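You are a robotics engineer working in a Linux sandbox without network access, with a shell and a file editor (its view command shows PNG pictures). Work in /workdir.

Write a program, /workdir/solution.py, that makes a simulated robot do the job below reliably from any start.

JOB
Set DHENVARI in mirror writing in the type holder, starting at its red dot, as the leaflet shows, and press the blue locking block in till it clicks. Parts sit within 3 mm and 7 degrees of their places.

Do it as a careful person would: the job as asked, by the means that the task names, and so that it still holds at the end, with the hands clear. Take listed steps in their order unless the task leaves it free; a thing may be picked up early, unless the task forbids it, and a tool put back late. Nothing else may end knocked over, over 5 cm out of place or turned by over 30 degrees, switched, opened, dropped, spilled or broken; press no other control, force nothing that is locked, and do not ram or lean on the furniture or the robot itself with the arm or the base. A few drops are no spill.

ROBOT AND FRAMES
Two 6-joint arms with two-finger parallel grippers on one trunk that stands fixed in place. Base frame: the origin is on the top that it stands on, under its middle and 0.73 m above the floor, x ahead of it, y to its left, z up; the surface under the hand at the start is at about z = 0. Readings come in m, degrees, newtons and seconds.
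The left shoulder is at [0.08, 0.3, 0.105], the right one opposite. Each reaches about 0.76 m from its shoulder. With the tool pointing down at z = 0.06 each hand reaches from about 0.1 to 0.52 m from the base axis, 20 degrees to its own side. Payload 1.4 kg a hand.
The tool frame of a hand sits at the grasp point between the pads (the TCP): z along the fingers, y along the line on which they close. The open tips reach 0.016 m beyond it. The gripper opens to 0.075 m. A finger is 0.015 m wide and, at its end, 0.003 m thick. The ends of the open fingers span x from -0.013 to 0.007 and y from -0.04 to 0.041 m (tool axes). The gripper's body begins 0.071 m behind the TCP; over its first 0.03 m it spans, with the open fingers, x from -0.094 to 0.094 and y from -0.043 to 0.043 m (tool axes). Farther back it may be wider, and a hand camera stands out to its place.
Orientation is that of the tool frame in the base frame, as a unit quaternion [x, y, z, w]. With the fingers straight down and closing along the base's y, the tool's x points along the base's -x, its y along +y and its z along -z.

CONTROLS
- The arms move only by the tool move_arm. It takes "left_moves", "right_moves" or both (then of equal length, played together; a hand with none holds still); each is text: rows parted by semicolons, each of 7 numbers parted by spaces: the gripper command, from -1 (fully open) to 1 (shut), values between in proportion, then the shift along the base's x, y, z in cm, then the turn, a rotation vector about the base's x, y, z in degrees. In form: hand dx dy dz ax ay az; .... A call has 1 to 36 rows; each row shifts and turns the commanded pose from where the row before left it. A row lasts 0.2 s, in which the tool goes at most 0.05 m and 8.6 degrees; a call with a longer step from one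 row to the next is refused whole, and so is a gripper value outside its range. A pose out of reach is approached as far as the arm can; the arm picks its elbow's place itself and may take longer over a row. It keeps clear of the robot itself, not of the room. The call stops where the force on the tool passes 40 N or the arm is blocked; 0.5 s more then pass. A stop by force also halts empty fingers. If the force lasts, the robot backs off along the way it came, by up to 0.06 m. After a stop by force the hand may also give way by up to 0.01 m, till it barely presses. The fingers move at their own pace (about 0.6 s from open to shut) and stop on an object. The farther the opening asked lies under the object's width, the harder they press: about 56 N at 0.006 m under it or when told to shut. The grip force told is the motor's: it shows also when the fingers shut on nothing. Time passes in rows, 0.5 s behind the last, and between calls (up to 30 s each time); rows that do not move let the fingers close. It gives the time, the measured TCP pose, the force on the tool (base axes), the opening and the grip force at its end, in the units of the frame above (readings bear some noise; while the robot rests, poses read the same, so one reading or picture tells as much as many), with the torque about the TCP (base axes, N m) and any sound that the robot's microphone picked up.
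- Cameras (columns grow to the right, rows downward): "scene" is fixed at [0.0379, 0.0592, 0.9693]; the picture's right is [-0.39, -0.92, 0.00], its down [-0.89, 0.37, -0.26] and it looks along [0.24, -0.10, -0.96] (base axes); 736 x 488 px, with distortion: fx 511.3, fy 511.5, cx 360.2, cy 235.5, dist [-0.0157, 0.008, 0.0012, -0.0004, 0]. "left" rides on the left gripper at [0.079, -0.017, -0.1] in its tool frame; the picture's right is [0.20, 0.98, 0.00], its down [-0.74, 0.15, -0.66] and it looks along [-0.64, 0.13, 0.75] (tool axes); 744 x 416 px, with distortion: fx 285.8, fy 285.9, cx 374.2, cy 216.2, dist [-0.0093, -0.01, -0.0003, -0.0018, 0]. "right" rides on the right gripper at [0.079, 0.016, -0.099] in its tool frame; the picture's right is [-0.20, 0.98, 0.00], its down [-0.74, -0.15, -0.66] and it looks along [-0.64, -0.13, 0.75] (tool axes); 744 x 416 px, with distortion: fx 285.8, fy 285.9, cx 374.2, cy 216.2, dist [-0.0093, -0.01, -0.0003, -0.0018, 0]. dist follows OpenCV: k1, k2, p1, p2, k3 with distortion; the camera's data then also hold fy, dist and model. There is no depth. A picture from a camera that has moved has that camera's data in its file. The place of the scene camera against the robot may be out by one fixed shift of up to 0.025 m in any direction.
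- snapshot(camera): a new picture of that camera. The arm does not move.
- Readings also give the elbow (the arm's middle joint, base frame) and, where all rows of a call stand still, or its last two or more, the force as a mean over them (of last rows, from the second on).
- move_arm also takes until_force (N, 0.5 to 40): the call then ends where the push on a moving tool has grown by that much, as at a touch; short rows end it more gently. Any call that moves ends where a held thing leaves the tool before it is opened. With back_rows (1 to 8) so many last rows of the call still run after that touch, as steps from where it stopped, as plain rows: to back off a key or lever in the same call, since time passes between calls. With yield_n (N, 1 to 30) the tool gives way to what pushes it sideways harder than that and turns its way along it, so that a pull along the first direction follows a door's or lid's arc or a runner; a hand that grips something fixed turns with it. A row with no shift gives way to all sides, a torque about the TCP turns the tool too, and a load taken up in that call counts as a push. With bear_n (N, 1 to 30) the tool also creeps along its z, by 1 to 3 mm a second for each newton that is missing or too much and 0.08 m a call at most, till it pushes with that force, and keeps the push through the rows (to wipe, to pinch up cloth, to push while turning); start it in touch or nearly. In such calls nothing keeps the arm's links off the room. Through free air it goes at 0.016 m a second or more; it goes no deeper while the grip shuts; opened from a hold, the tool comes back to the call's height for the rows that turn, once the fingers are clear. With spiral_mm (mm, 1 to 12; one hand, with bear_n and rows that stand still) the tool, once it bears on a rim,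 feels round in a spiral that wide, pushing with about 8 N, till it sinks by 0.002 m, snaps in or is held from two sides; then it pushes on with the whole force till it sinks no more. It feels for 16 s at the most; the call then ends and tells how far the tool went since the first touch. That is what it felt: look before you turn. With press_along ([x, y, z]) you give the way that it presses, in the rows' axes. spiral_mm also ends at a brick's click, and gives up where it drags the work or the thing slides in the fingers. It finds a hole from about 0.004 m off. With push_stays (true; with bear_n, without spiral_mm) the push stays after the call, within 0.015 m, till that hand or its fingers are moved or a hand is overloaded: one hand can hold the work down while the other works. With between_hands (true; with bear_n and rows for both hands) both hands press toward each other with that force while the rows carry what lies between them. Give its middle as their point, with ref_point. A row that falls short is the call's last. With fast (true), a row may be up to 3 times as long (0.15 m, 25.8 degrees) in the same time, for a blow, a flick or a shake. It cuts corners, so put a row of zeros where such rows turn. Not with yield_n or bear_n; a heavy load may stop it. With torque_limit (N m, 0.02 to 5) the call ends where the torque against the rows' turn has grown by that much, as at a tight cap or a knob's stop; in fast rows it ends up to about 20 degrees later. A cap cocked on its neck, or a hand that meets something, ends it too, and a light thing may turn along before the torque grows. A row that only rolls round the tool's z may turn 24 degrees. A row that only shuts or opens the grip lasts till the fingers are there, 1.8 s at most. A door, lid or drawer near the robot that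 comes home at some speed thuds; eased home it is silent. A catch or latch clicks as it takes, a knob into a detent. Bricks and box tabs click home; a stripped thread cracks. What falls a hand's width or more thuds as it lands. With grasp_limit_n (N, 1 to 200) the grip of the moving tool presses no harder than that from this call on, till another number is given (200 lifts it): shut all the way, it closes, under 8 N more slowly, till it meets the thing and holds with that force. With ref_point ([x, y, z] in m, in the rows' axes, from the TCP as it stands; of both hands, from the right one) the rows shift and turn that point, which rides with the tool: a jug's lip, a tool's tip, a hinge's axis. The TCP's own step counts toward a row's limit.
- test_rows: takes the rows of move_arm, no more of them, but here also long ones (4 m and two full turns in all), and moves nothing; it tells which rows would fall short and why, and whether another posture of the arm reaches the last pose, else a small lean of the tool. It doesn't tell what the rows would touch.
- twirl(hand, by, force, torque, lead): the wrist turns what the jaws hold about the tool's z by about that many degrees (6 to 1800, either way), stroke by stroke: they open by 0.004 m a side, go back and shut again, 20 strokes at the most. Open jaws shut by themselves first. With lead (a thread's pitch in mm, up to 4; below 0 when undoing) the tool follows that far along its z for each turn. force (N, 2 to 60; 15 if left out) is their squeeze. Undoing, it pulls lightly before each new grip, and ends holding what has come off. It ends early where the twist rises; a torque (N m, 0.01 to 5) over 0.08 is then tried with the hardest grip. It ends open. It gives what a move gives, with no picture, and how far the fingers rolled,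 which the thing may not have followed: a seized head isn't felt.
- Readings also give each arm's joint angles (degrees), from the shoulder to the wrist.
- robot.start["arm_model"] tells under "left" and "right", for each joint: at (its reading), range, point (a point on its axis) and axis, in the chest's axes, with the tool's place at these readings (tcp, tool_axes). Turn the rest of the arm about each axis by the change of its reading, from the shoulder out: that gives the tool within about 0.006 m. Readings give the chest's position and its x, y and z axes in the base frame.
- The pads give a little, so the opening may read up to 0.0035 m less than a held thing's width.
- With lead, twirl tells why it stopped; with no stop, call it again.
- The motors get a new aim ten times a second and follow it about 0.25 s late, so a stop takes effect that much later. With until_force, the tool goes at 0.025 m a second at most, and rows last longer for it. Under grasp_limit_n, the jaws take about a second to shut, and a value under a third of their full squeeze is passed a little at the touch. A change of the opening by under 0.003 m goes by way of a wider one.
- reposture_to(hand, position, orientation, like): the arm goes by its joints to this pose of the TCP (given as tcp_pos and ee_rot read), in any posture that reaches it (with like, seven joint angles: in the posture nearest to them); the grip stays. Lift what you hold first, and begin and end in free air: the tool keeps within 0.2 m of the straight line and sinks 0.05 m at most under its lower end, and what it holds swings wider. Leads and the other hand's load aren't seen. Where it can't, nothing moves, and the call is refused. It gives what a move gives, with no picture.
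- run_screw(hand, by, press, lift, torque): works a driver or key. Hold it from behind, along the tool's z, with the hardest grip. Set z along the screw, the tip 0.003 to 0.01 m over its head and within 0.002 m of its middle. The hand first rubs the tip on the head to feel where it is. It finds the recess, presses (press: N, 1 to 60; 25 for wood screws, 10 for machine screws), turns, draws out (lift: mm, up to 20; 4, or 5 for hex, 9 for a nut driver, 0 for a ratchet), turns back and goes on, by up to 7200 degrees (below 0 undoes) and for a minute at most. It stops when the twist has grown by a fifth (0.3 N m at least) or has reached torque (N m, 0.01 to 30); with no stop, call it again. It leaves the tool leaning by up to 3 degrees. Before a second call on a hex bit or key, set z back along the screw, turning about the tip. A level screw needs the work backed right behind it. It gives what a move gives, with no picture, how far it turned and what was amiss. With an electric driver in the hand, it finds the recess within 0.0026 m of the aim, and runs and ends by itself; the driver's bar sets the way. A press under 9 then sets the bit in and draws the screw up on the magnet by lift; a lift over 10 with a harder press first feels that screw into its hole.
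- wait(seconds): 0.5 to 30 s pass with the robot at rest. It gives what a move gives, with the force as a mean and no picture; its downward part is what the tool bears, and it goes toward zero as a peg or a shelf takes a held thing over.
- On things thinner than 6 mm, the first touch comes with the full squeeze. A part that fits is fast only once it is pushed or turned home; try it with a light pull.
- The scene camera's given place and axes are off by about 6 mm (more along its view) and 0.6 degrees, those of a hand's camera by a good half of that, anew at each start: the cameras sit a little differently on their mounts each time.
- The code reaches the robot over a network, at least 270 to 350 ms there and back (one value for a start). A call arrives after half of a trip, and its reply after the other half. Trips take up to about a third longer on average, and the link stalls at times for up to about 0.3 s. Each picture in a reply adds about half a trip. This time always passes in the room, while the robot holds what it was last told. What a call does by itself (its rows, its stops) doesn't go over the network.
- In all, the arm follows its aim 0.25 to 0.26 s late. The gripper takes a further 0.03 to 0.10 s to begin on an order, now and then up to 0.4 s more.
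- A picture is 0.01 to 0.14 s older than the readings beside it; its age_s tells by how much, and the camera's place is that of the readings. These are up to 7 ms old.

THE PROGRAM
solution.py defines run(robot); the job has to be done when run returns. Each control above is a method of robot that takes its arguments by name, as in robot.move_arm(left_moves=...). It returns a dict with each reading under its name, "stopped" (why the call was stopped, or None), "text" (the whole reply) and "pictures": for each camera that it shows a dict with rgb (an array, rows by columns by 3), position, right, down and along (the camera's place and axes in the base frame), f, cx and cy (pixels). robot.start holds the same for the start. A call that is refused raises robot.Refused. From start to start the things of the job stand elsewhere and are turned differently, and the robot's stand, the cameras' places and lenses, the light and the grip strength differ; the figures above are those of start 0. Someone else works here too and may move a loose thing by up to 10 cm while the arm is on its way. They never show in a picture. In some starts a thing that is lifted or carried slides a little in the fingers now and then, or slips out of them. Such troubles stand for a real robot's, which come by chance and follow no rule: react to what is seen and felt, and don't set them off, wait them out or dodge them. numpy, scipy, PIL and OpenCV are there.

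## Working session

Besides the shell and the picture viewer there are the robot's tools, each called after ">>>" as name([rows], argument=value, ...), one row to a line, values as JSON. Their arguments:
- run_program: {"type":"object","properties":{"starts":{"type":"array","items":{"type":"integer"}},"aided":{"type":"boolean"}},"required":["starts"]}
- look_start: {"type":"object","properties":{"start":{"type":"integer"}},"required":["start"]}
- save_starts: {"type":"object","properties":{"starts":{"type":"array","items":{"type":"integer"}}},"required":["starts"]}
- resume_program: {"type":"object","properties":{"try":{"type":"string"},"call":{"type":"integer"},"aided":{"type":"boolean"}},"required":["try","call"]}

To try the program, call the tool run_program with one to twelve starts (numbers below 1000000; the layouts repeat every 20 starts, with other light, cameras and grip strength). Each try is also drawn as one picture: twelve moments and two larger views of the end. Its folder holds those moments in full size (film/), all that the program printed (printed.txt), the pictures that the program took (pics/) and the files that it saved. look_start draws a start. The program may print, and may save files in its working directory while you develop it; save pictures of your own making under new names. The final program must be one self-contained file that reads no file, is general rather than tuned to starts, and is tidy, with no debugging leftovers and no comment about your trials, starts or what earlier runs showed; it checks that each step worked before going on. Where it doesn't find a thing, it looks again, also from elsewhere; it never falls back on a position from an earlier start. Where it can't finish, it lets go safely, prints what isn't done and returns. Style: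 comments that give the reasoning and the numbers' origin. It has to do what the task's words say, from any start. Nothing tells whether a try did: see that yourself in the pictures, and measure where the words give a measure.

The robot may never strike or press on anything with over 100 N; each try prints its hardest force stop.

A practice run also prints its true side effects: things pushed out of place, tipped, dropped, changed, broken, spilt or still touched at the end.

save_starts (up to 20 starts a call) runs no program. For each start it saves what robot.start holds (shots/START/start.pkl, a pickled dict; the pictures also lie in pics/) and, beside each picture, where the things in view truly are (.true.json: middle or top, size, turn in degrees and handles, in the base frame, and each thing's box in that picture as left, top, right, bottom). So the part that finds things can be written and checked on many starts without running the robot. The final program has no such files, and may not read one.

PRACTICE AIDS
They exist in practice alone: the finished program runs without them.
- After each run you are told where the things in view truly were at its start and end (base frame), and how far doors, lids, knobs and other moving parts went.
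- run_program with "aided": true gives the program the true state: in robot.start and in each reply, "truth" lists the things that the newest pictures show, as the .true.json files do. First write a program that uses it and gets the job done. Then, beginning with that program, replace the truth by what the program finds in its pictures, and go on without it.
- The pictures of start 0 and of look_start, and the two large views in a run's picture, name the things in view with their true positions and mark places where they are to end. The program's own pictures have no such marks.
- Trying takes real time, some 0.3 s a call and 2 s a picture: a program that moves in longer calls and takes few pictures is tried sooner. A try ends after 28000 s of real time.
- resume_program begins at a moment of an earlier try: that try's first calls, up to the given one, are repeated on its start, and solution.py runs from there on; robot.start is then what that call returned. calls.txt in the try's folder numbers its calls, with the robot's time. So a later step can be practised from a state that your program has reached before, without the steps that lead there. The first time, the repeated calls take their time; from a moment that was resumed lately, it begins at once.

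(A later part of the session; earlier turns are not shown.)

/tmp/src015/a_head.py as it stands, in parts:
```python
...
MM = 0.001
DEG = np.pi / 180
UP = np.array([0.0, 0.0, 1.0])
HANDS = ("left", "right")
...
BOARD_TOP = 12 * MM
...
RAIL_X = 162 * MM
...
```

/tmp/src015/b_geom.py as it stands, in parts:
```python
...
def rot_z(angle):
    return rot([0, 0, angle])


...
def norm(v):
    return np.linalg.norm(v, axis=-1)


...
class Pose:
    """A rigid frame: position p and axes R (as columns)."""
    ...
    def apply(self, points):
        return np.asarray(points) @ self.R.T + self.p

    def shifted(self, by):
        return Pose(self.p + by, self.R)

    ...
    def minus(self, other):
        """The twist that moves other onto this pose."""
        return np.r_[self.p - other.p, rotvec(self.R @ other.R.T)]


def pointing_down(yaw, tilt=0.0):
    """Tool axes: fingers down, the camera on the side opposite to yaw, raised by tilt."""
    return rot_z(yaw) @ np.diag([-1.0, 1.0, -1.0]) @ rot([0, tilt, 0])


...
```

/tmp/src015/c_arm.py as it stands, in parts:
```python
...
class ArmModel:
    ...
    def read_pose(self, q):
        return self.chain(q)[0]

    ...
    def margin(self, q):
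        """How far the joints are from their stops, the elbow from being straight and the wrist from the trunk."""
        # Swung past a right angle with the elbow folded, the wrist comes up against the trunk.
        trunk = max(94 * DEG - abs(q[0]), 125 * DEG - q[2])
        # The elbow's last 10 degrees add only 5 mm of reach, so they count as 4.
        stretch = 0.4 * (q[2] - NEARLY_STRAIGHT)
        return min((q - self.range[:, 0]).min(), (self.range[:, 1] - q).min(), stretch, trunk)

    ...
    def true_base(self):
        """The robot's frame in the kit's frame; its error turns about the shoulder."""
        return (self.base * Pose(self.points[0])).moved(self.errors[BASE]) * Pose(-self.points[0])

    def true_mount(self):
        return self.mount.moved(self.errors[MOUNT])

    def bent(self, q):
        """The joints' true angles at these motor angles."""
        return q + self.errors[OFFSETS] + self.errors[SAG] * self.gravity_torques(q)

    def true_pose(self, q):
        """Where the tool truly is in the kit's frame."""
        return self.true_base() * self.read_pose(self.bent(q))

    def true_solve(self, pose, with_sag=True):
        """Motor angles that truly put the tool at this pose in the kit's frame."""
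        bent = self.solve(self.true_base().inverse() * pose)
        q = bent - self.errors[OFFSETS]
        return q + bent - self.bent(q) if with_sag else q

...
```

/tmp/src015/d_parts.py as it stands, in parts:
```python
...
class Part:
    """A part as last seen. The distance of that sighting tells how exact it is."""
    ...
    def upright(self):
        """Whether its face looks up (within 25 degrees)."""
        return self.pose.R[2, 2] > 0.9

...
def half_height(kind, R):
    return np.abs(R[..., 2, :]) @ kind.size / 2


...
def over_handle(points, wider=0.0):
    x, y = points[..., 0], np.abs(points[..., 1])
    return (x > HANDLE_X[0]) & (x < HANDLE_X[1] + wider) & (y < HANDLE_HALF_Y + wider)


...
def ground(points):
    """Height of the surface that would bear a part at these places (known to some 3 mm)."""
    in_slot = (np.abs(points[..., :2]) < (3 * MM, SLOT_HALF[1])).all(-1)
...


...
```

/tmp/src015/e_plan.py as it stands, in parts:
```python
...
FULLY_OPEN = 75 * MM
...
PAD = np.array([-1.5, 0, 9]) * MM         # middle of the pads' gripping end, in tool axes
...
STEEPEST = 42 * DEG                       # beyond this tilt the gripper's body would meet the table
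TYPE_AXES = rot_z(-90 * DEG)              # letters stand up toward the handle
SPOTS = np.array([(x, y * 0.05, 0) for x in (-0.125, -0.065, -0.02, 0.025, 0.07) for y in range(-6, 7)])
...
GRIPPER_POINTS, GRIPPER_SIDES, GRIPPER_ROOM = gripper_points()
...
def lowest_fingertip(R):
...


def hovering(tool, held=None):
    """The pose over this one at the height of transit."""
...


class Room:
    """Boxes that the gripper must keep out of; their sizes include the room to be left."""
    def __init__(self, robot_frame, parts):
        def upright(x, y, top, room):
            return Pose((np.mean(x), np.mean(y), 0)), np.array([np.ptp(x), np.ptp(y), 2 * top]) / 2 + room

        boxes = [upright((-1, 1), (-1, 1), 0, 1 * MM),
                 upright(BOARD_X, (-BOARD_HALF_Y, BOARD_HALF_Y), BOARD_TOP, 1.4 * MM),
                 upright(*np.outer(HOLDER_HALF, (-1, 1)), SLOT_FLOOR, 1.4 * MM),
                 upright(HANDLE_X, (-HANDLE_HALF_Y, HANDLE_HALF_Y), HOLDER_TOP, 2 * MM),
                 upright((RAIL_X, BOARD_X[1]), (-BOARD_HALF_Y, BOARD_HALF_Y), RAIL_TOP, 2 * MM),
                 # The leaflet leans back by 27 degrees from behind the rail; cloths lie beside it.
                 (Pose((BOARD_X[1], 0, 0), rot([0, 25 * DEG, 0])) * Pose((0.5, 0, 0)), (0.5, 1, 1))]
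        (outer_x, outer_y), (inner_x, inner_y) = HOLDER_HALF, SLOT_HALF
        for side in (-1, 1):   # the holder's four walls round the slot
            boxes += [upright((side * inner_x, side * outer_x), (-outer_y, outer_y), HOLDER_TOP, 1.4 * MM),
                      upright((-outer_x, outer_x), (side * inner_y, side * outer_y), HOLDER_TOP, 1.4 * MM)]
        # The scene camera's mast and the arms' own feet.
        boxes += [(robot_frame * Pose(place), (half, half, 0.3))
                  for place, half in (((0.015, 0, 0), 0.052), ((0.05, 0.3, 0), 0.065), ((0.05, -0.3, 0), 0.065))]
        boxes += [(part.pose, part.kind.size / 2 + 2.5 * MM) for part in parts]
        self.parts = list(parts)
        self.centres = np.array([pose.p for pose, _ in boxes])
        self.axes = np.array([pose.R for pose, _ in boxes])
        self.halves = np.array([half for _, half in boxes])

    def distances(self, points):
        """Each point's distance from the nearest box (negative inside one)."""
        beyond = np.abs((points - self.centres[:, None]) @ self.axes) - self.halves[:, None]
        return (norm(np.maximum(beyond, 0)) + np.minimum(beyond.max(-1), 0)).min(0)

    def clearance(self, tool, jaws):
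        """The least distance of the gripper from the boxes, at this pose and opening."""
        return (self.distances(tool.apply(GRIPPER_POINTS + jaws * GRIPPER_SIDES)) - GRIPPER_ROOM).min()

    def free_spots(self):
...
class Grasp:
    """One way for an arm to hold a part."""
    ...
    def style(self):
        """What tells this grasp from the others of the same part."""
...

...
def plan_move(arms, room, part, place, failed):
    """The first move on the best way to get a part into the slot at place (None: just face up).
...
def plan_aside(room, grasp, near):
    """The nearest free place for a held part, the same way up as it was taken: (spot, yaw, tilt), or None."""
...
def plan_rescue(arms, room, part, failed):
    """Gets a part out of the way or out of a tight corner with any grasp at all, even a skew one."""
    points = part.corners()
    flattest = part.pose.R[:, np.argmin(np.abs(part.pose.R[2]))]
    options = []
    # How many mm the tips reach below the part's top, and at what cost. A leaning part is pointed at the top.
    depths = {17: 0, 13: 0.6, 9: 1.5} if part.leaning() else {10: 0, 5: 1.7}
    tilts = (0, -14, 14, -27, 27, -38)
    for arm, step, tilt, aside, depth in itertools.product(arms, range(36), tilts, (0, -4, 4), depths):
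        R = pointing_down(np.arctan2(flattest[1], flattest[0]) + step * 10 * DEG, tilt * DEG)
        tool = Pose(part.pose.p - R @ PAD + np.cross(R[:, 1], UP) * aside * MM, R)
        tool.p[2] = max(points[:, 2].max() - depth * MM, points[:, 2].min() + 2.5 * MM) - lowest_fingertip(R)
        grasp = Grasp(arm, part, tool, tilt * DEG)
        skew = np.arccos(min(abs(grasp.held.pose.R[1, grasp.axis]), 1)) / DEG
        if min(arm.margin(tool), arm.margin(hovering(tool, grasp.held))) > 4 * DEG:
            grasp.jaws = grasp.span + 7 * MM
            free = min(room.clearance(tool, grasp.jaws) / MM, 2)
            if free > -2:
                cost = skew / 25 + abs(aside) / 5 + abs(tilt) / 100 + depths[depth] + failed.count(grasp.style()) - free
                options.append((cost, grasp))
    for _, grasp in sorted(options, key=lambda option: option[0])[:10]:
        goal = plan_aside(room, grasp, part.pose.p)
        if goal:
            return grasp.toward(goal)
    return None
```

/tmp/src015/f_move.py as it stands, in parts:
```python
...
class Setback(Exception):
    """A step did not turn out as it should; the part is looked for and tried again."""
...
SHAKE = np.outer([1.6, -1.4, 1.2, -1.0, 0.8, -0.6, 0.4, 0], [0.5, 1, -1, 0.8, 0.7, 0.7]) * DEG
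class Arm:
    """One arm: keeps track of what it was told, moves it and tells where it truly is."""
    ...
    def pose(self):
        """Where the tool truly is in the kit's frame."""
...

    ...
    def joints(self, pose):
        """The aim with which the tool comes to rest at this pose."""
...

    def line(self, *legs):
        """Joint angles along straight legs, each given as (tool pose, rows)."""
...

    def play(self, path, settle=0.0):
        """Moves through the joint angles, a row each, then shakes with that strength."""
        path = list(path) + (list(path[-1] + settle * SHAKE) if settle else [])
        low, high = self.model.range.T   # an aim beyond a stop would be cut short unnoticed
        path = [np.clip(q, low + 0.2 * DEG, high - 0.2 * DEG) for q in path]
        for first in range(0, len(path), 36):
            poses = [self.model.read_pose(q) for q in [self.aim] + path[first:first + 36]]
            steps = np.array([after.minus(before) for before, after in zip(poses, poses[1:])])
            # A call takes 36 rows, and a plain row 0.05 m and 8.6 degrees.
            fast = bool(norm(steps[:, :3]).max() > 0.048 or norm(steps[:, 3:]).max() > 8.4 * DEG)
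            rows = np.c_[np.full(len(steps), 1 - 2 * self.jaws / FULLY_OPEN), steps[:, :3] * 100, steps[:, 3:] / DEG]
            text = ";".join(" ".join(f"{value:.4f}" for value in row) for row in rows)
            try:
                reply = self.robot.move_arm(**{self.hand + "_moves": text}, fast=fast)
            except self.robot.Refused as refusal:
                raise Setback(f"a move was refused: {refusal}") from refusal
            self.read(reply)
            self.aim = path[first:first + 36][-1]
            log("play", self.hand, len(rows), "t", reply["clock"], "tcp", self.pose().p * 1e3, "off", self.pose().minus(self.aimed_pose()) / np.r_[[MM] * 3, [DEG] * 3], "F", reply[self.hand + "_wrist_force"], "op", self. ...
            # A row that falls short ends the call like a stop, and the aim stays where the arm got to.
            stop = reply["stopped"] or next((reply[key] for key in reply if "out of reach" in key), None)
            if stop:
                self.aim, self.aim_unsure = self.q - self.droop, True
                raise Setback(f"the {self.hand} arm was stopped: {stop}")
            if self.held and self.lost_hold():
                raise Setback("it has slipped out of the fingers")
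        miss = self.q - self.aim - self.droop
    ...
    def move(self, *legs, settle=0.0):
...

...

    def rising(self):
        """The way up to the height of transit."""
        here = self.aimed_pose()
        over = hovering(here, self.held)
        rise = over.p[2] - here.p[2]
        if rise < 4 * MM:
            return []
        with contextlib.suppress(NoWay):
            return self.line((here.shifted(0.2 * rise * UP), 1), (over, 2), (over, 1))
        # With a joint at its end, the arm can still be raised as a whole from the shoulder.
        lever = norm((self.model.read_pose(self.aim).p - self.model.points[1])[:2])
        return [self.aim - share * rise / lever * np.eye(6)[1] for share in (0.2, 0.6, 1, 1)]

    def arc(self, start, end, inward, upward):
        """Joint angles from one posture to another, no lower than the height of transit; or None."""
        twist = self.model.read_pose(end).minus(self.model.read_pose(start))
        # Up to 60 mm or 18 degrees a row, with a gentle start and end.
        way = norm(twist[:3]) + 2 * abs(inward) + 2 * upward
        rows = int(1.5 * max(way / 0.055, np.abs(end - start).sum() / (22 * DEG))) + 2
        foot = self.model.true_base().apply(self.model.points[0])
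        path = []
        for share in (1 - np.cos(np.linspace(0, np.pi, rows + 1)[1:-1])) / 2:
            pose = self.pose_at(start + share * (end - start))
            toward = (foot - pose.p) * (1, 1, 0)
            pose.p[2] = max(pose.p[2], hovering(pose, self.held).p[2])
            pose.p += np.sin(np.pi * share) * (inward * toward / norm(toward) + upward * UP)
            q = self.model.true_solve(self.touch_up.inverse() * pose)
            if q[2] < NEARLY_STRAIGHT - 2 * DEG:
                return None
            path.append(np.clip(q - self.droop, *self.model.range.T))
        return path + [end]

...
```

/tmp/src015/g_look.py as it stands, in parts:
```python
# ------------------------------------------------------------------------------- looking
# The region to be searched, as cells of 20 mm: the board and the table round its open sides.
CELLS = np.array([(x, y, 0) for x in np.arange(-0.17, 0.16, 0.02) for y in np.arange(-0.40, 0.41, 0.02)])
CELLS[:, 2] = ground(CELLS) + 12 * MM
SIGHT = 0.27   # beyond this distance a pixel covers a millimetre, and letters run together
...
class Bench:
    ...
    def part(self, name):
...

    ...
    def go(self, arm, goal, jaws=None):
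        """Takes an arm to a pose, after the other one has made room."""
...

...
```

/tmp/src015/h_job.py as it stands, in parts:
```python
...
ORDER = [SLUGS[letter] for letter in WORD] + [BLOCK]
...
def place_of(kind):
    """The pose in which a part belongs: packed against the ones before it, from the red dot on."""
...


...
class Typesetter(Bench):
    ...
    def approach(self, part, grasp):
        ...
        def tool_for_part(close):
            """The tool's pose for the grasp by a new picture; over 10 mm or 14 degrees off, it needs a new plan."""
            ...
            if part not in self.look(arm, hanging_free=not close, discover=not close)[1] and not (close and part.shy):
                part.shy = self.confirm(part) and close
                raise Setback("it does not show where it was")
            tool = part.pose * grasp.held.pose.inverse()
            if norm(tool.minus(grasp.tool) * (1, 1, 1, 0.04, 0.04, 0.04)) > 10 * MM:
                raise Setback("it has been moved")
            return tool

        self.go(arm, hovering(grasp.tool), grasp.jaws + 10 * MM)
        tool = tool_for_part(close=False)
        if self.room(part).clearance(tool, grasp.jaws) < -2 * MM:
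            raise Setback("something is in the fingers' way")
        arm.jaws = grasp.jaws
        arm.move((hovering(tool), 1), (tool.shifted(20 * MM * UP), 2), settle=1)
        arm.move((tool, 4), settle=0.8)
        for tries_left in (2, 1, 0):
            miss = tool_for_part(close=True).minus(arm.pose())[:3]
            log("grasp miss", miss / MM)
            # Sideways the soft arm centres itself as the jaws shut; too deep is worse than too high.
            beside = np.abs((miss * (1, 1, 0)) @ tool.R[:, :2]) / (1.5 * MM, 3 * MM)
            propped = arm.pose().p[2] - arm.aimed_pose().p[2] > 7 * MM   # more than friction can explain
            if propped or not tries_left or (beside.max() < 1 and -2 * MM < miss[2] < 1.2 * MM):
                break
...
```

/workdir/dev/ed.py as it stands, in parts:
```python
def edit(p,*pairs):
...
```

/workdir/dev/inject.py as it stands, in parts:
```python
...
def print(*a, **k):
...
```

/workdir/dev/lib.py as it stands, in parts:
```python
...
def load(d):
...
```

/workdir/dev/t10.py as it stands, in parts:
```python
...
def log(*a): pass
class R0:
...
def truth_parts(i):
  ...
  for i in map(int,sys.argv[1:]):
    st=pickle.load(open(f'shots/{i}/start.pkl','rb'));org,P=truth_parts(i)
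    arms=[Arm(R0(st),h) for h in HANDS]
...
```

>>> run_program(starts=[1002], aided=true)

```text
start 1002: the program ran to its end; ended at 8 s after 19 calls; force stops 0; side effects: none; picture: runs/016_start1002/film.png
truly, at the start (base frame, m): letter d slug middle [0.187, 0.341, 0.007], turned -15.0 degrees; letter h slug middle [0.379, 0.422, 0.024], turned -56.0 degrees; letter e slug middle [0.226, 0.201, 0.024], turned 92.0 degrees; letter n slug middle [0.258, -0.082, 0.024], turned 97.0 degrees; letter v slug middle [0.411, -0.169, 0.024], turned -7.0 degrees; letter a slug middle [0.244, 0.289, 0.024], turned 177.0 degrees; letter r slug middle [0.19, -0.173, 0.012], turned -12.0 degrees; letter i slug middle [0.224, -0.004, 0.024], turned -59.0 degrees; locking block middle [0.439, -0.033, 0.023], turned -86.0 degrees; type kit board middle [0.343, 0.105, 0.018], turned -90.0 degrees; blue t-shirt middle [0.605, -0.292, 0.044]; type holder middle [0.348, 0.105, 0.023], turned -90.0 degrees; letter o slug middle [0.368, -0.09, 0.024], turned -90.0 degrees; leaflet middle [0.622, 0.18, 0.133], turned -89.0 degrees; letter s slug middle [0.288, -0.045, 0.024], turned -96.0 degrees; orange polishing cloth middle [0.566, 0.551, 0.021]
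truly, at the end (base frame, m): letter d slug middle [0.187, 0.341, 0.007], turned -15.0 degrees; letter h slug middle [0.379, 0.422, 0.024], turned -56.0 degrees; letter e slug middle [0.226, 0.201, 0.024], turned 92.0 degrees; letter n slug middle [0.258, -0.082, 0.024], turned 97.0 degrees; letter v slug middle [0.411, -0.169, 0.024], turned -7.0 degrees; letter a slug middle [0.244, 0.289, 0.024], turned 177.0 degrees; letter r slug middle [0.19, -0.173, 0.012], turned -12.0 degrees; letter i slug middle [0.224, -0.004, 0.024], turned -59.0 degrees; locking block middle [0.439, -0.033, 0.023], turned -86.0 degrees; type kit board middle [0.343, 0.105, 0.018], turned -90.0 degrees; blue t-shirt middle [0.605, -0.292, 0.044]; type holder middle [0.348, 0.105, 0.023], turned -90.0 degrees; letter o slug middle [0.368, -0.09, 0.024], turned -90.0 degrees; leaflet middle [0.622, 0.18, 0.133], turned -89.0 degrees; letter s slug middle [0.288, -0.045, 0.024], turned -96.0 degrees; orange polishing cloth middle [0.566, 0.551, 0.021]
['stopped', 'text', 'left hand would fall short', 'truth', 'pictures']
```

```bash
cd /workdir; cp /tmp/final_a.py solution.py; cut -c1-520 runs/016_start1002/probe.txt
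```

```text
(0, 0, 0) left hand would fall short: row 4, 5, 6, 7, 8, 9, 10, 11, 12, 13, 14, 15, 16, 17, 18, 19, 20, 21, 22, 23, 24, 25, 26, 27, 28 (row 4: the arm would meet the robot's body; short by 0.004 m and 0.0 degrees; no clear posture reaches the last pose from here)
(0, 27, 0) left hand would fall short: row 15, 16, 17, 18, 19, 20, 21, 22, 23, 24, 25, 26, 27, 28 (row 15: the arm would meet the robot's body; short by 0.004 m and 0.0 degrees; no clear posture reaches the last pose from here)
(0, 41, 0) left hand would fall short: row 1, 20, 21, 22, 23, 24, 25, 26, 27, 28 (row 1: joint 4 at its end (1 is at the shoulder); short by 0.056 m and 16.0 degrees; no clear posture reaches the last pose from here; it does with the tool turned by [16.0, 21.0, -14.0] degrees about the base axes)
(30, 41, 0) left hand would fall short: row 24, 25, 26, 27, 28 (row 24: the arm would meet the robot's body; short by 0.004 m and 0.0 degrees; no clear posture reaches the last pose from here; it does with the tool turned by [-15.0, 26.0, 0.0] degrees about the base axes)
(60, 41, 0) left hand would fall short: row 25, 26, 27, 28 (row 25: the arm would meet the robot's body; short by 0.008 m and 0.0 degrees; no clear posture reaches the last pose from here)
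(60, 27, 0) left hand would fall short: row 23, 24, 25, 26, 27, 28 (row 23: the arm would meet the robot's body; short by 0.007 m and 0.0 degrees; no clear posture reaches the last pose from here)
(60, 0, 0) left hand would fall short: row 16, 17, 18, 19, 20, 21, 22, 23, 24, 25, 26, 27, 28 (row 16: the arm would meet the robot's body; short by 0.005 m and 0.0 degrees; no clear posture reaches the last pose from here)
(90, 0, 0) left hand would fall short: row 15, 16, 17, 18, 19, 20, 21, 22, 23, 24, 25, 26, 27, 28 (row 15: the arm would meet the robot's body; short by 0.007 m and 0.0 degrees; no clear posture reaches the last pose from here)
(90, 27, 0) left hand would fall short: row 17, 18, 19, 20, 21, 22, 23, 24, 25, 26, 27, 28 (row 17: the arm would meet the robot's body; short by 0.005 m and 0.0 degrees; no clear posture reaches the last pose from here)
(110, 0, 0) left hand would fall short: row 14, 15, 16, 17, 18, 19, 20, 21, 22, 23, 24, 25, 26, 27, 28 (row 14: the arm would meet the robot's body; short by 0.009 m and 0.0 degrees; no clear posture reaches the last pose from here)
(110, -14, 0) left hand would fall short: row 14, 15, 16, 17, 18, 19, 20, 21, 22, 23, 24, 25, 26, 27, 28 (row 14: the arm would meet the robot's body; short by 0.008 m and 0.0 degrees; no clear posture reaches the last pose from here)
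(110, -27, 0) left hand would fall short: row 1, 2, 3, 4, 5, 6, 7, 8, 9, 10, 11, 12, 13, 14, 15, 16, 17, 18, 19, 20, 21, 22, 23, 24, 25, 26, 27, 28 (row 1: joint 6 at its end (1 is at the shoulder); short by 0.004 m and 3.0 degrees; no clear posture reaches the last pose from here)
(-90, 0, 0) left hand would fall short: row 16, 17, 18, 19, 20, 21, 22, 23, 24, 25, 26, 27, 28 (row 16: the arm would meet the robot's body; short by 0.007 m and 0.0 degrees; no clear posture reaches the last pose from here)
(-30, 41, 0) left hand would fall short: row 19, 20, 21, 22, 23, 24, 25, 26, 27, 28 (row 19: the arm would meet the robot's body; short by 0.005 m and 0.0 degrees; no clear posture reaches the last pose from here)
(90, 0, 10) left hand would fall short: row 17, 18, 19, 20, 21, 22, 23, 24, 25, 26, 27, 28 (row 17: the arm would meet the robot's body; short by 0.004 m and 0.0 degrees; no clear posture reaches the last pose from here)
(90, 0, 20) left hand would fall short: row 20, 21, 22, 23, 24, 25, 26, 27, 28 (row 20: the arm would meet the robot's body; short by 0.007 m and 0.0 degrees; no clear posture reaches the last pose from here)
(90, 0, 30) left hand would fall short: row 22, 23, 24, 25, 26, 27, 28 (row 22: the arm would meet the robot's body; short by 0.005 m and 0.0 degrees; no clear posture reaches the last pose from here)
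(-90, 0, 20) left hand would fall short: row 20, 21, 22, 23, 24, 25, 26, 27, 28 (row 20: the arm would meet the robot's body; short by 0.006 m and 0.0 degrees; no clear posture reaches the last pose from here)
```

```bash
cd /workdir; export OMP_NUM_THREADS=1 OPENBLAS_NUM_THREADS=1; cat > dev/t38.py <<'E'
# mover model: one part shifted by 3..10 cm; is there a first grasp with a way to it?
from t10 import *
seed=int(sys.argv[1]);rng=np.random.default_rng(seed);T=float(sys.argv[2]);t00=time.time()
L={i:(pickle.load(open(f'shots/{i}/start.pkl','rb')),*truth_parts(i)) for i in range(20)}
n=edgy=0
class Rb(R0):
    Refused=KeyError
    def test_rows(s,**k): return {'left hand would fall short':'no row','right hand would fall short':'no row','text':''}
while time.time()-t00<T:
    i=rng.integers(20);st,org,P=L[i];k=ORDER[rng.integers(9)]
    if k.name not in P: continue
    p=P[k.name];c=p.pose.p+rot_z(rng.uniform(0,7))[:,0]*rng.uniform(.03,.1);R=rot_z(rng.uniform(-1.5,1.5))@p.pose.R
    ring=np.array([rot_z(s*45*DEG)[:,0] for s in range(8)])*16*MM
    g=ground(c)
    if not (ground(c+ring)==g).all() or g>BOARD_TOP or c[0]>RAIL_X-.016 or over_handle(c,.018): continue
    if min(norm((c-q.pose.p)[:2]) for m,q in P.items() if m!=k.name)<.03: continue
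    b=c+org;r=min(norm(b[:2]-(.06,s*.3)) for s in(1,-1))
    if r<.055 or norm(b[:2]-(.015,0))<.06: continue
    n+=1;c[2]=g+half_height(k,R)
    if not(r<.15 or c[0]<-.15 or c[0]>.12 or abs(c[1])>.35 or r>.42): continue
    edgy+=1
    arms=[Arm(Rb(st),h) for h in HANDS]
    for a in arms: a.model.base=Pose(-org)
    others=[Part(q.kind,place_of(q.kind)) if q.kind in ORDER[:ORDER.index(k)] else q for m,q in P.items() if m!=k.name]
    room=Room(Pose(-org),others);part=Part(k,Pose(c,R));t0=time.time()
    gr=plan_move(arms,room,part,place_of(k).p,[]);s='move'
    if gr is None: gr=plan_rescue(arms,room,part,[]);s='rescue'
    if gr is None: s='FAIL'
    print(n,s,i,k.name,'up' if part.upright() else 'lying','base',np.round(b[:2]*1e3),'kit',np.round(c[:2]*1e3),'r %.0f'%(r*1e3),'same' if abs(g-ground(p.pose.p))<.001 else 'other',gr and (gr.arm.hand,round(gr.tilt/DEG)),'%.1fs'%(time.time()-t0),flush=True)
E
python dev/t38.py 1 420 > /tmp/m1.txt 2>&1 & python dev/t38.py 2 420 > /tmp/m2.txt 2>&1; wait; tail -qn1 /tmp/m1.txt /tmp/m2.txt; cat /tmp/m[12].txt | awk '{print $2}' | sort | uniq -c; grep -h -E "FAIL|rescue" /tmp/m[12].txt
```

```text
906 move 1 N lying base [117. 127.] kit [-186.  122.] r 182 same ('left', 0) 21.9s
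756 rescue 13 D up base [85. 77.] kit [-168.  122.] r 224 other ('left', -38) 5.6s
     13 FAIL
    353 move
     24 rescue
16 rescue 11 N up base [ 448. -252.] kit [ 145. -257.] r 391 same ('right', -38) 3.3s
17 FAIL 10 A up base [132. 224.] kit [-171.  219.] r 105 other None 3.7s
110 rescue 3 N up base [ 97. 198.] kit [-206.   93.] r 109 same ('right', -38) 3.4s
200 rescue 10 H up base [192. 230.] kit [-111.  225.] r 149 other ('left', 14) 3.8s
235 rescue 16 E lying base [125. -15.] kit [-178. -120.] r 293 same ('right', -14) 4.6s
355 rescue 4 D up base [170. 300.] kit [-133.  195.] r 110 other ('left', -14) 3.3s
381 rescue 4 V up base [ 164. -270.] kit [-139. -375.] r 108 other ('right', 14) 3.3s
399 rescue 10 D up base [170. 301.] kit [-133.  296.] r 110 other ('left', -14) 3.1s
428 FAIL 2 D lying base [111. 334.] kit [-192.  229.] r 62 same None 3.0s
475 FAIL 2 D lying base [149. 349.] kit [-154.  244.] r 102 same None 4.6s
549 rescue 16 E lying base [130.  30.] kit [-173.  -75.] r 279 same ('left', -38) 4.6s
600 FAIL 4 D up base [160. 274.] kit [-143.  169.] r 103 other None 3.3s
602 rescue 9 A up base [109. 188.] kit [-194.  183.] r 122 same ('right', -38) 4.2s
628 rescue 16 E lying base [117.  20.] kit [-186.  -85.] r 286 same ('left', 27) 4.3s
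656 FAIL 2 D lying base [151. 313.] kit [-152.  208.] r 92 same None 5.2s
674 FAIL 10 R lying base [ 153. -289.] kit [-150. -294.] r 93 same None 5.0s
702 rescue 3 block lying base [ 92. -62.] kit [-211. -167.] r 240 same ('right', -38) 6.8s
718 FAIL 2 D lying base [119. 377.] kit [-184.  272.] r 97 same None 5.4s
800 rescue 11 block up base [ 167. -229.] kit [-136. -234.] r 128 other ('right', 0) 5.3s
881 rescue 18 N up base [127. -11.] kit [-176.  -66.] r 296 other ('right', -38) 6.2s
97 FAIL 16 E lying base [93. -6.] kit [-210. -111.] r 296 same None 4.5s
170 FAIL 17 E lying base [141. 281.] kit [-162.  276.] r 83 same None 3.1s
177 rescue 2 D lying base [184. 285.] kit [-119.  180.] r 125 same ('left', 14) 3.4s
229 rescue 12 E up base [166. 238.] kit [-137.  133.] r 123 other ('left', 0) 3.5s
251 FAIL 3 N up base [134. 265.] kit [-169.  160.] r 82 same None 3.3s
331 FAIL 15 V up base [ 151. -323.] kit [-152. -278.] r 94 other None 3.9s
341 rescue 19 E up base [448. 236.] kit [145.  81.] r 393 same ('left', -27) 3.7s
404 rescue 2 E up base [151. 224.] kit [-152.  119.] r 118 other ('left', 14) 4.8s
440 rescue 16 E lying base [122.  -0.] kit [-181. -105.] r 306 same ('left', -38) 4.1s
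503 rescue 7 E up base [165. 248.] kit [-138.  143.] r 118 same ('left', 14) 4.3s
524 rescue 16 D up base [148. 234.] kit [-155.  129.] r 111 other ('left', 14) 5.0s
550 rescue 5 N up base [448. 233.] kit [145.  78.] r 393 same ('left', -27) 4.8s
579 FAIL 10 R lying base [ 132. -254.] kit [-171. -259.] r 86 same None 5.2s
676 FAIL 9 A up base [141. 269.] kit [-162.  264.] r 87 same None 3.6s
679 rescue 1 N lying base [103.  54.] kit [-200.   49.] r 249 same ('left', 14) 5.6s
701 rescue 0 V up base [139. 181.] kit [-164.  176.] r 143 other ('left', 0) 4.8s
756 rescue 13 D up base [85. 77.] kit [-168.  122.] r 224 other ('left', -38) 5.6s
```

```bash
cd /workdir; cat src/d_parts.py | sed -n 58,135p; sed -n 370,440p src/d_parts.py; cat dev/inject.py
```

```text
FACE_UP, FACE_DOWN = np.eye(3), rot([np.pi, 0, 0])
RESTS = [FACE_UP, rot([0, 90 * DEG, 0]), rot([90 * DEG, 0, 0])]   # the ways for a plain box to rest


class Part:
    """A part as last seen. The distance of that sighting tells how exact it is."""

    def __init__(self, kind, pose, distance=np.inf):
        self.kind, self.pose, self.distance = kind, pose, distance
        # One picture tells a letter that stands face up on level ground; all else takes several.
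        self.sure = kind.name in SLUGS and self.upright() and ground(pose.p) <= BOARD_TOP
        self.shy = False   # whether it has failed to show in the hand's shadow although it was there

    def corners(self):
        return self.pose.apply(corners(self.kind.size))

    def upright(self):
        """Whether its face looks up (within 25 degrees)."""
        return self.pose.R[2, 2] > 0.9

    def leaning(self):
        """Whether it rests on no face, by more than pictures may be out."""
        return np.abs(self.pose.R[2]).max() < np.cos(12 * DEG)

    def on_type(self):
        """Whether it has fallen on top of the set type."""
        return self.pose.p[2] > TYPE_TOP

    def both_ways(self):
        """The same box with either end as its face."""
        return [Part(self.kind, self.pose * Pose(R=turn), self.distance) for turn in (FACE_UP, FACE_DOWN)]


def half_height(kind, R):
    return np.abs(R[..., 2, :]) @ kind.size / 2


def settled(R):
    """The axes of a box that has dropped onto its face that was nearest to level."""
    return levelling(max([*R.T, *-R.T], key=lambda axis: axis[2]), UP) @ R


def over_holder(points):
    return (np.abs(points[..., :2]) < HOLDER_HALF).all(-1)


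def over_handle(points, wider=0.0):
    x, y = points[..., 0], np.abs(points[..., 1])
    return (x > HANDLE_X[0]) & (x < HANDLE_X[1] + wider) & (y < HANDLE_HALF_Y + wider)


def depth_in_board(points):
    """How far these places lie inside the board's outline."""
    x, y = points[..., 0], np.abs(points[..., 1])
    return np.minimum(np.minimum(x - BOARD_X[0], BOARD_X[1] - x), BOARD_HALF_Y - y)


def ground(points):
    """Height of the surface that would bear a part at these places (known to some 3 mm)."""
    in_slot = (np.abs(points[..., :2]) < (3 * MM, SLOT_HALF[1])).all(-1)
    on_holder = over_holder(points) | over_handle(points, -3 * MM)
    return np.select([in_slot, on_holder, depth_in_board(points) > -3 * MM], [SLOT_FLOOR, HOLDER_TOP, BOARD_TOP], 0.0)


def bears(level, points):
    """Whether a part could rest at that height there: on the ground or, if it was dropped, on the set type."""
    return (np.abs(points[..., :2]) < SLOT_HALF).all(-1) if level == TYPE_TOP else ground(points) == level


def behind_holder(points, eye):
    """Whether the holder's top hides these points."""
    below = HOLDER_TOP - points[..., 2:]
    crossing = points + (eye - points) * below / (eye[2] - points[..., 2:])
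    return (below[..., 0] > 2 * MM) & over_holder(crossing) & (np.abs(crossing[..., :2]) > SLOT_HALF).any(-1)


LEVELS = (0.0, BOARD_TOP, SLOT_FLOOR, HOLDER_TOP, TYPE_TOP)
# A box's twelve edges: the signs of their two faces, and five points on each (in sizes).
                guesses.append((match[place, first + turn], kind, Pose(centres[place], R)))
        guesses = [guess[1:] for guess in sorted(guesses, key=lambda guess: -guess[0])[:4] if guess[0] > 0.6]
        return best_fit([self], guesses) if guesses else None

    def blobs(self, mask):
        """Pixels of each patch that is about as large as a part and lies in front of the rail."""
        mask = cv2.morphologyEx(mask.astype(np.uint8), cv2.MORPH_CLOSE, np.ones((5, 5)))
        count, labels, stats, centres = cv2.connectedComponentsWithStats(mask)
        for i in range(1, count):
            spot = self.view.on_plane(centres[i], BOARD_TOP + 12 * MM)
            distance = norm(spot - self.view.pose.p)
            area = stats[i, cv2.CC_STAT_AREA] * (distance / self.view.focal[0] / MM) ** 2
            # The smallest face has 160 square mm, and shadow may take two thirds of its colour.
            if distance < 0.3 and spot[0] < RAIL_X + 15 * MM and area > 45 and stats[i, cv2.CC_STAT_AREA] > 80:
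                yield np.argwhere(labels == i)[:, ::-1].astype(float)

    def find_all(self, known, thorough):
        """Every part in the picture besides the known ones; on the handle only in a thorough search."""
        search = self.view.at(self.view.pose)
        search.free = self.view.free.copy()
        # The rail, the leaflet behind it, the board's sides and the handle have colours like brass.
        coloured = np.argwhere(np.maximum(self.brass, self.blue) > 0.5)
        if len(coloured) == 0:
            return []
        table, low, high = (self.view.on_plane(coloured[:, ::-1], height) for height in (0, BOARD_TOP, RAIL_TOP))
        behind = np.maximum(low[:, 0], high[:, 0]) > RAIL_X - 1.5 * MM
        side = (depth_in_board(table) > -1.5 * MM) & (depth_in_board(low) < 1.5 * MM)
        handle = over_handle((low + high) / 2, 2.5 * MM) & (not thorough)
        search.free[tuple(coloured[behind | side | handle].T)] = 0
        found = []
        if all(part.kind is not BLOCK for part in known):
            blobs = self.blobs(self.blue * search.free > 0.5)
            boxes = [plain_box([self], blob.mean(0), [BLOCK], RESTS) for blob in blobs]
            found = [box for box in boxes if self.plausible(box)]
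        for part in known:
            search.hide(part.corners(), 3)
        for _ in range(3):   # parts that overlap in the picture come off one at a time
            new = [self.slug_in(blob) for blob in self.blobs(self.brass * search.free > 0.5)]
            new = [part for part in new if part and all(norm(part.pose.p - old.pose.p) > 7 * MM for old in found)]
            for part in new:
                search.hide(part.corners(), 3)
            found += new
            if not new:
                break
        return found

    def plausible(self, box):
        """Edges alone tell little, so a box has to be wholly in view. On the holder it may lean, and fit worse."""
        return (box is not None and self.scores(box)[1] > (0.4 if ground(box.pose.p) > BOARD_TOP else 0.6)
                and self.view.sees(box.pose.apply(corners(box.kind.size + 4 * MM))).all())

    def slug_in(self, blob):
        """The slug in this blob: read if it stands face up, else as a plain box; or None."""
        part = self.standing_slug(blob)
        if part:
            letter, outline = self.scores(part)
            # Half a letter can pass for another, and any stroke for an I.
            stroke = part.kind.name == "I"
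            whole = self.view.sees(part.pose.apply(part.kind.face * (2.5 if stroke else 1.15, 1.1, 1))).all()
            if letter > 0.82 and outline > (0.45 if stroke else 0.3 if letter < 0.93 else 0.1):
                return part if whole else None
        box = plain_box([self], blob.mean(0), UNREAD, RESTS)
        return box if self.plausible(box) else None


_seat = Typesetter.seat
def _seat_drop(self):
    arm = self.grasp.arm
    if 'rng' not in _S:
        _S['rng'] = np.random.default_rng(int(abs(self.robot.start['left_tcp_pos'][0] * 1e4) + abs(self.robot.start['right_tcp_pos'][1] * 1e7)))
        _S['plan'] = set(_S['rng'].choice(8, 3, replace=False)) | {8}
    rng, n = _S['rng'], len(self.row)
    if n in _S['plan']:
        _S['plan'].remove(n)
        for _ in range(20):
            spot = np.array([rng.uniform(-0.015, 0.015), rng.uniform(-0.065, 0.065), 0.036])
            way = rot_z(rng.uniform(0, 7)) @ (rng.uniform(0.002, 0.01), 0, 0)
            pose = seating_pose(arm.held, spot, 0, 0, 0, rng.uniform(-10, 10), rng.uniform(-10, 10))
            pose = hovering(Pose(pose.p, rot_z(rng.uniform(-0.6, 0.6)) @ pose.R), arm.held)
            if min(arm.margin(pose.shifted(k * way)) for k in (-3, 0, 3)) > 3 * DEG:
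                self.go(arm, pose.shifted(-2 * way))
                log('INJECT', arm.held.kind.name, spot / MM, way / MM)
                _S['open_from'] = (3, 1 - 2 * (self.grasp.width + 8 * MM) / FULLY_OPEN)
                held, arm.held = arm.held, None
                try: arm.move((pose.shifted(3 * way), 5))
                finally: arm.held = held
                arm.set_jaws(0)
                break
    _seat(self)
Typesetter.seat = _seat_drop
_ga = _Proxy.__getattr__
def _ga2(s, name):
    f = _ga(s, name)
    def g(**kw):
        if name == 'move_arm' and _S.get('open_from'):
            k, v = _S.pop('open_from')
            for key in kw:
                if key.endswith('_moves'):
                    kw[key] = ';'.join(r if i < k else '%.3f ' % v + r.split(' ', 1)[1] for i, r in enumerate(kw[key].split(';')))
        return f(**kw)
    return g
_Proxy.__getattr__ = _ga2
_print = print
def print(*a, **k):
    if k or 'done' in str(a) or 'is set' in str(a) or 'Error' in str(a): _print(*a, **k)
```

```bash
cd /workdir/dev; cat ed.py; cat > e5.py <<'E'
from ed import edit
edit('e_plan.py',
('''        # The scene camera's mast and the arms' own feet.
        boxes += [(robot_frame * Pose(place), (half, half, 0.3))
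                  for place, half in (((0.015, 0, 0), 0.052), ((0.05, 0.3, 0), 0.065), ((0.05, -0.3, 0), 0.065))]
        boxes += [(part.pose, part.kind.size / 2 + 2.5 * MM) for part in parts]
''','''        boxes += [(part.pose, part.kind.size / 2 + 2.5 * MM) for part in parts]
        # The scene camera's mast and, last, the arms' own feet with all that their shoulders can sweep.
        boxes += [(robot_frame * Pose(place), (half, half, 0.3))
                  for place, half in (((0.015, 0, 0), 0.052), ((0.06, 0.3, 0), 0.062), ((0.06, -0.3, 0), 0.062))]
'''),
('''    def distances(self, points):
        """Each point's distance from the nearest box (negative inside one)."""
        beyond = np.abs((points - self.centres[:, None]) @ self.axes) - self.halves[:, None]
        return (norm(np.maximum(beyond, 0)) + np.minimum(beyond.max(-1), 0)).min(0)

    def clearance(self, tool, jaws):
        """The least distance of the gripper from the boxes, at this pose and opening."""
        return (self.distances(tool.apply(GRIPPER_POINTS + jaws * GRIPPER_SIDES)) - GRIPPER_ROOM).min()
''','''    def distances(self, points, feet=True):
        """Each point's distance from the nearest box (negative inside one)."""
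        beyond = np.abs((points - self.centres[:, None]) @ self.axes) - self.halves[:, None]
        return (norm(np.maximum(beyond, 0)) + np.minimum(beyond.max(-1), 0))[:None if feet else -2].min(0)

    def clearance(self, tool, jaws, feet=True):
        """The least distance of the gripper from the boxes, at this pose and opening."""
        return (self.distances(tool.apply(GRIPPER_POINTS + jaws * GRIPPER_SIDES), feet) - GRIPPER_ROOM).min()
'''),
('''    tilts = (0, -14, 14, -27, 27, -38)
    for arm, step, tilt, aside, depth in itertools.product(arms, range(36), tilts, (0, -4, 4), depths):
        R = pointing_down(np.arctan2(flattest[1], flattest[0]) + step * 10 * DEG, tilt * DEG)
        tool = Pose(part.pose.p - R @ PAD + np.cross(R[:, 1], UP) * aside * MM, R)
        tool.p[2] = max(points[:, 2].max() - depth * MM, points[:, 2].min() + 2.5 * MM) - lowest_fingertip(R)
        grasp = Grasp(arm, part, tool, tilt * DEG)
        skew = np.arccos(min(abs(grasp.held.pose.R[1, grasp.axis]), 1)) / DEG
        if min(arm.margin(tool), arm.margin(hovering(tool, grasp.held))) > 4 * DEG:
            grasp.jaws = grasp.span + 7 * MM
            free = min(room.clearance(tool, grasp.jaws) / MM, 2)
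            if free > -2:
                cost = skew / 25 + abs(aside) / 5 + abs(tilt) / 100 + depths[depth] + failed.count(grasp.style()) - free
                options.append((cost, grasp))
    for _, grasp in sorted(options, key=lambda option: option[0])[:10]:
        goal = plan_aside(room, grasp, part.pose.p)
''','''    for arm, step, tilt in itertools.product(arms, range(36), (0, -14, 14, -27, 27, -38, 38)):
        R = pointing_down(np.arctan2(flattest[1], flattest[0]) + step * 10 * DEG, tilt * DEG)
        ways = []
        for aside, depth in itertools.product((0, -4, 4), depths):
            tool = Pose(part.pose.p - R @ PAD + np.cross(R[:, 1], UP) * aside * MM, R)
            tool.p[2] = max(points[:, 2].max() - depth * MM, points[:, 2].min() + 2.5 * MM) - lowest_fingertip(R)
            grasp = Grasp(arm, part, tool, tilt * DEG)
            if arm.margin(tool) < 4 * DEG or arm.margin(arm.overhead(tool, grasp.held)) < 4 * DEG:
                continue
            grasp.jaws = grasp.span + 7 * MM
            free = min(room.clearance(tool, grasp.jaws, feet=not arm.at_foot(tool)) / MM, 2)
            skew = np.arccos(min(abs(grasp.held.pose.R[1, grasp.axis]), 1)) / DEG
            cost = skew / 25 + abs(aside) / 5 + abs(tilt) / 100 + depths[depth] + failed.count(grasp.style()) - free
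            ways += [(cost, grasp)] if free > -2 else []
        options += sorted(ways, key=lambda way: way[0])[:1]
    grasps = (grasp for _, grasp in sorted(options, key=lambda option: option[0]) if grasp.arm.clears_foot(grasp.tool))
    for grasp in itertools.islice(grasps, 10):
        goal = plan_aside(room, grasp, part.pose.p)
'''))
edit('c_arm.py',
('''    def true_mount(self):
''','''    def true_foot(self):
        return self.true_base().apply(self.points[0])

    def true_mount(self):
'''))
edit('f_move.py',
('''    def play(self, path, settle=0.0):
''','''    def rows(self, path):
        """The robot's rows for these joint angles, and whether they are too long for plain ones."""
        poses = [self.model.read_pose(q) for q in [self.aim] + path]
        steps = np.array([after.minus(before) for before, after in zip(poses, poses[1:])])
        rows = np.c_[np.full(len(steps), 1 - 2 * self.jaws / FULLY_OPEN), steps[:, :3] * 100, steps[:, 3:] / DEG]
        text = ";".join(" ".join(f"{value:.4f}" for value in row) for row in rows)
        # A plain row may be 0.05 m and 8.6 degrees long.
        fast = bool(norm(steps[:, :3]).max() > 0.048 or norm(steps[:, 3:]).max() > 8.4 * DEG)
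        return {self.hand + "_moves": text}, fast

    def play(self, path, settle=0.0):
'''),
('''        for first in range(0, len(path), 36):
            poses = [self.model.read_pose(q) for q in [self.aim] + path[first:first + 36]]
            steps = np.array([after.minus(before) for before, after in zip(poses, poses[1:])])
            # A call takes 36 rows, and a plain row 0.05 m and 8.6 degrees.
            fast = bool(norm(steps[:, :3]).max() > 0.048 or norm(steps[:, 3:]).max() > 8.4 * DEG)
            rows = np.c_[np.full(len(steps), 1 - 2 * self.jaws / FULLY_OPEN), steps[:, :3] * 100, steps[:, 3:] / DEG]
            text = ";".join(" ".join(f"{value:.4f}" for value in row) for row in rows)
            try:
                reply = self.robot.move_arm(**{self.hand + "_moves": text}, fast=fast)
''','''        for first in range(0, len(path), 36):   # as many rows as a call takes
            rows, fast = self.rows(path[first:first + 36])
            try:
                reply = self.robot.move_arm(**rows, fast=fast)
'''),
('''log("play", self.hand, len(rows), ''','''log("play", self.hand, len(path), '''),
('''    def rising(self):
''','''    def at_foot(self, tool):
        """Whether the shoulder, which juts out 65 mm, is in the way of an upright hand with its 46 mm."""
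        return norm((tool.p - self.model.true_foot())[:2]) < 0.125

    def overhead(self, tool, held=None):
        """The pose at the height of transit from which the hand comes down to this one."""
        if self.at_foot(tool):   # the wrist swings the fingers in under the shoulder
            tool = self.model.true_pose(self.model.true_solve(tool) - 20 * DEG * np.eye(6)[3])
        return hovering(tool, held)

    def clears_foot(self, tool):
        """Whether the hand can come down to this pose; at the foot only the robot knows its own shape well enough."""
        if not self.at_foot(tool):
            return True
        way = list(np.linspace(self.aim, self.joints(self.overhead(tool)), 9)[1:])
        aims = [self.joints(tool.shifted(height * UP)) + shake for height in (20 * MM, 0) for shake in SHAKE[:2]]
        # The robot goes by its motors, so the joints' true angles are tried as well.
        reply = self.robot.test_rows(**self.rows(way + aims + [self.model.bent(q) for q in aims])[0])
        log("test", tool.p / MM, reply["text"][:150])
        short = re.findall(r"\\d+", reply["text"].split("(")[0])
        return all(int(row) < len(way) for row in short)

    def rising(self):
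'''),
('''        over = hovering(here, self.held)
        rise = over.p[2] - here.p[2]
        if rise < 4 * MM:
            return []
        with contextlib.suppress(NoWay):
            return self.line((here.shifted(0.2 * rise * UP), 1), (over, 2), (over, 1))
''','''        rise = hovering(here, self.held).p[2] - here.p[2]
        if rise < 4 * MM:
            return []
        over = self.overhead(here, self.held)
        if self.at_foot(here):   # the fingers swing out only once they are over the part
            return self.line((here.shifted(min(rise, 20 * MM) * UP), 2), (over, 4), (over, 1))
        with contextlib.suppress(NoWay):
            return self.line((here.shifted(0.2 * rise * UP), 1), (over, 2), (over, 1))
'''),
('''        foot = self.model.true_base().apply(self.model.points[0])
        path = []
''','''        path = []
'''),
('''            toward = (foot - pose.p) * (1, 1, 0)
''','''            toward = (self.model.true_foot() - pose.p) * (1, 1, 0)
'''))
edit('h_job.py',
('''        self.go(arm, hovering(grasp.tool), grasp.jaws + 10 * MM)
        tool = tool_for_part(close=False)
        if self.room(part).clearance(tool, grasp.jaws) < -2 * MM:
            raise Setback("something is in the fingers' way")
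        arm.jaws = grasp.jaws
        arm.move((hovering(tool), 1), (tool.shifted(20 * MM * UP), 2), settle=1)
''','''        self.go(arm, arm.overhead(grasp.tool), grasp.jaws + 10 * MM)
        tool = tool_for_part(close=False)
        if self.room(part).clearance(tool, grasp.jaws, feet=False) < -2 * MM:
            raise Setback("something is in the fingers' way")
        arm.jaws = grasp.jaws
        arm.move((arm.overhead(tool), 1), (tool.shifted(20 * MM * UP), 2), settle=1)
'''))
edit('g_look.py',
('''# The region to be searched, as cells of 20 mm: the board and the table round its open sides.
CELLS = np.array([(x, y, 0) for x in np.arange(-0.17, 0.16, 0.02) for y in np.arange(-0.40, 0.41, 0.02)])
''','''# The region to be searched, as cells of 20 mm: the board and the table round its open sides.
CELLS = np.array([(x, y, 0) for x in np.arange(-0.21, 0.16, 0.02) for y in np.arange(-0.44, 0.45, 0.02)])
'''))
E
python e5.py; cd ..; export OMP_NUM_THREADS=1 OPENBLAS_NUM_THREADS=1; time python dev/t10.py 2 3 4 6 9 10 13 15 17
```

```text
def edit(p,*pairs):
    p='/workdir/src/'+p;s=open(p).read()
    for a,b in pairs:
        assert s.count(a)==1,(p,a,s.count(a))
        s=s.replace(a,b)
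    open(p,'w').write(s)
def between(p,a,b,new):
    p='/workdir/src/'+p;s=open(p).read();assert s.count(a)==1,(a,s.count(a));i=s.index(a);j=s.index(b,i) if b else len(s)
    open(p,'w').write(s[:i]+new+s[j:])
2 13 D~:*l0,l-14,l-41,l0L H:l0 E:l0 N:l-14 V:r0,l0 A:l14L R:l14L I:l0 b:l-27 18s
3 11 D:l0nL H:l-14 E:l0 N:l0 V:l0 A:l0 R:r0,l0 I:r-27L b~:r-41,l0 12s
4 11 D:l14L H:l0 E:*l-27n,r-14L N:l0 V:r0,l0 A:l0 R:r-27 I:l0 b:r-27L 5s
6 14 D:l0,l0L H~:l-41!h,l0L E:l0L N:r-14 V:l0L A:l0L R:r0,r0L I~:r0,r41,l0L b:r-14 38s
9 10 D:l-14 H:l0L E:l0L N:l0L V:r14,r0L A:l0L R:r0L I:l0L b:r-14 3s
10 13 D:l0,l0L H:l0L E:r0,r0L N:l0L V:r0L A:l0,l0L R~:l-41,r0L I:l0L b:r-14 8s
13 10 D:r0 H:l0L E:r0 N:r0 V:l0L A:l0,l0L R:r0L I:l0L b:r0L 3s
15 11 D:l-14L H:l-14 E:l-14 N:r0L V:r0L A:l0,l0L R:r0,r0L I:l0L b:r-14 4s
17 15 D:l0L H~:l0,l41!h,l0L E~:l14,l41!h,l0L N:l0L V:r0,r0L A:l0,l0L R:r0L I:l0L b:r-14 42s
real	2m14.127s
user	2m13.527s
sys	0m0.304s
```

```bash
cd /workdir/dev; cat > e5.py <<'E'
from ed import edit
edit('e_plan.py',
('''        boxes += [(part.pose, part.kind.size / 2 + 2.5 * MM) for part in parts]
        # The scene camera's mast and, last, the arms' own feet with all that their shoulders can sweep.
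        boxes += [(robot_frame * Pose(place), (half, half, 0.3))
                  for place, half in (((0.015, 0, 0), 0.052), ((0.06, 0.3, 0), 0.062), ((0.06, -0.3, 0), 0.062))]
        self.parts = list(parts)
''','''        boxes += [(robot_frame * Pose((0.015, 0, 0)), (0.052, 0.052, 0.3))]   # the scene camera's mast
        boxes += [(part.pose, part.kind.size / 2 + 2.5 * MM) for part in parts]
        self.parts = list(parts)
        self.feet = robot_frame.apply([(0.06, 0.3, 0), (0.06, -0.3, 0)])      # the arms' first axes
'''),
('''        """Each point's distance from the nearest box (negative inside one)."""
        beyond = np.abs((points - self.centres[:, None]) @ self.axes) - self.halves[:, None]
        return (norm(np.maximum(beyond, 0)) + np.minimum(beyond.max(-1), 0))[:None if feet else -2].min(0)
''','''        """Each point's distance from the nearest box or from the arms' shoulders (negative inside)."""
        beyond = np.abs((points - self.centres[:, None]) @ self.axes) - self.halves[:, None]
        boxes = (norm(np.maximum(beyond, 0)) + np.minimum(beyond.max(-1), 0)).min(0)
        shoulders = norm((points - self.feet[:, None])[..., :2]).min(0) - SHOULDER_SWEEP
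        return np.minimum(boxes, shoulders) if feet else boxes
'''),
('''TYPE_AXES = rot_z(-90 * DEG) ''','''SHOULDER_SWEEP = 66 * MM                  # how far a shoulder juts out from its arm's first axis
TYPE_AXES = rot_z(-90 * DEG) '''))
edit('f_move.py',
('''        """Whether the shoulder, which juts out 65 mm, is in the way of an upright hand with its 46 mm."""
        return norm((tool.p - self.model.true_foot())[:2]) < 0.125
''','''        """Whether the shoulder is in the way of an upright hand, which needs 50 to 60 mm at its narrow side."""
        return norm((tool.p - self.model.true_foot())[:2]) < SHOULDER_SWEEP + 60 * MM
'''))
E
python e5.py; cd ..; export OMP_NUM_THREADS=1 OPENBLAS_NUM_THREADS=1; 
sed 's#/workdir/src/#/tmp/src015/#' dev/lib.py > /tmp/lib.py; cp dev/t10.py /tmp/t10old.py; (cd /workdir; python /tmp/t10old.py $(seq 0 19) > /tmp/old.txt) & python dev/t10.py $(seq 0 19) > /tmp/new.txt; wait; diff <(sed 's/ [0-9]*s$//' /tmp/old.txt) <(sed 's/ [0-9]*s$//' /tmp/new.txt); wc -l /tmp/old.txt /tmp/new.txt
```

```text
3,5c3,5
< 2 12 D~:l14n,l-41,l0L H:l0 E:l0 N:l-14 V:r0,l0 A:l14L R:l14L I:l0 b:l-27
< 3 11 D:l0nL H:l-14 E:l0 N:l0 V:l0 A:l0 R:r0,l0 I:r-27L b~:r-41,l0
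< 4 11 D:l14L H:l0 E:*l-27n,r-14L N:l0 V:r0,l0 A:l0 R:r-27 I:l0 b:r-27L
---
> 2 12 D~:l-27,l-41,l0L H:l0 E:l0 N:l-14 V:r0,l0 A:l14L R:l14L I:l0 b:l-27
> 3 11 D:l-14 H:l-14 E:l0 N:l0 V:l0 A:l0 R:r0,l0 I:r-27L b~:r-41,l0
> 4 11 D:l0L H:l0 E:*l-27n,r-14L N:l0 V:r0,l0 A:l0 R:r-27 I:l0 b:r-27L
11c11
< 10 12 D:l0L H:l0L E:r0,r0L N:l0L V:r0L A:l0,l0L R~:l-41,r0L I:l0L b:r-14
---
> 10 13 D:l0,l0L H:l0L E:r0,r0L N:l0L V:r0L A:l0,l0L R~:l-41,r0L I:l0L b:r-14
17c17
< 16 13 D:l0L H:l-14 E~:r-41,r-14L N:r-14L V:r14,l0 A:l0 R:l-14 I:l-14 b~:*r14n,r-41,l0
---
> 16 13 D:l0L H:l-14 E~:r-41,r-14L N:r-14L V:r14,l0 A:l0 R:l-14 I:l-14 b~:r0,r41,l0
  20 /tmp/old.txt
  20 /tmp/new.txt
  40 total
```

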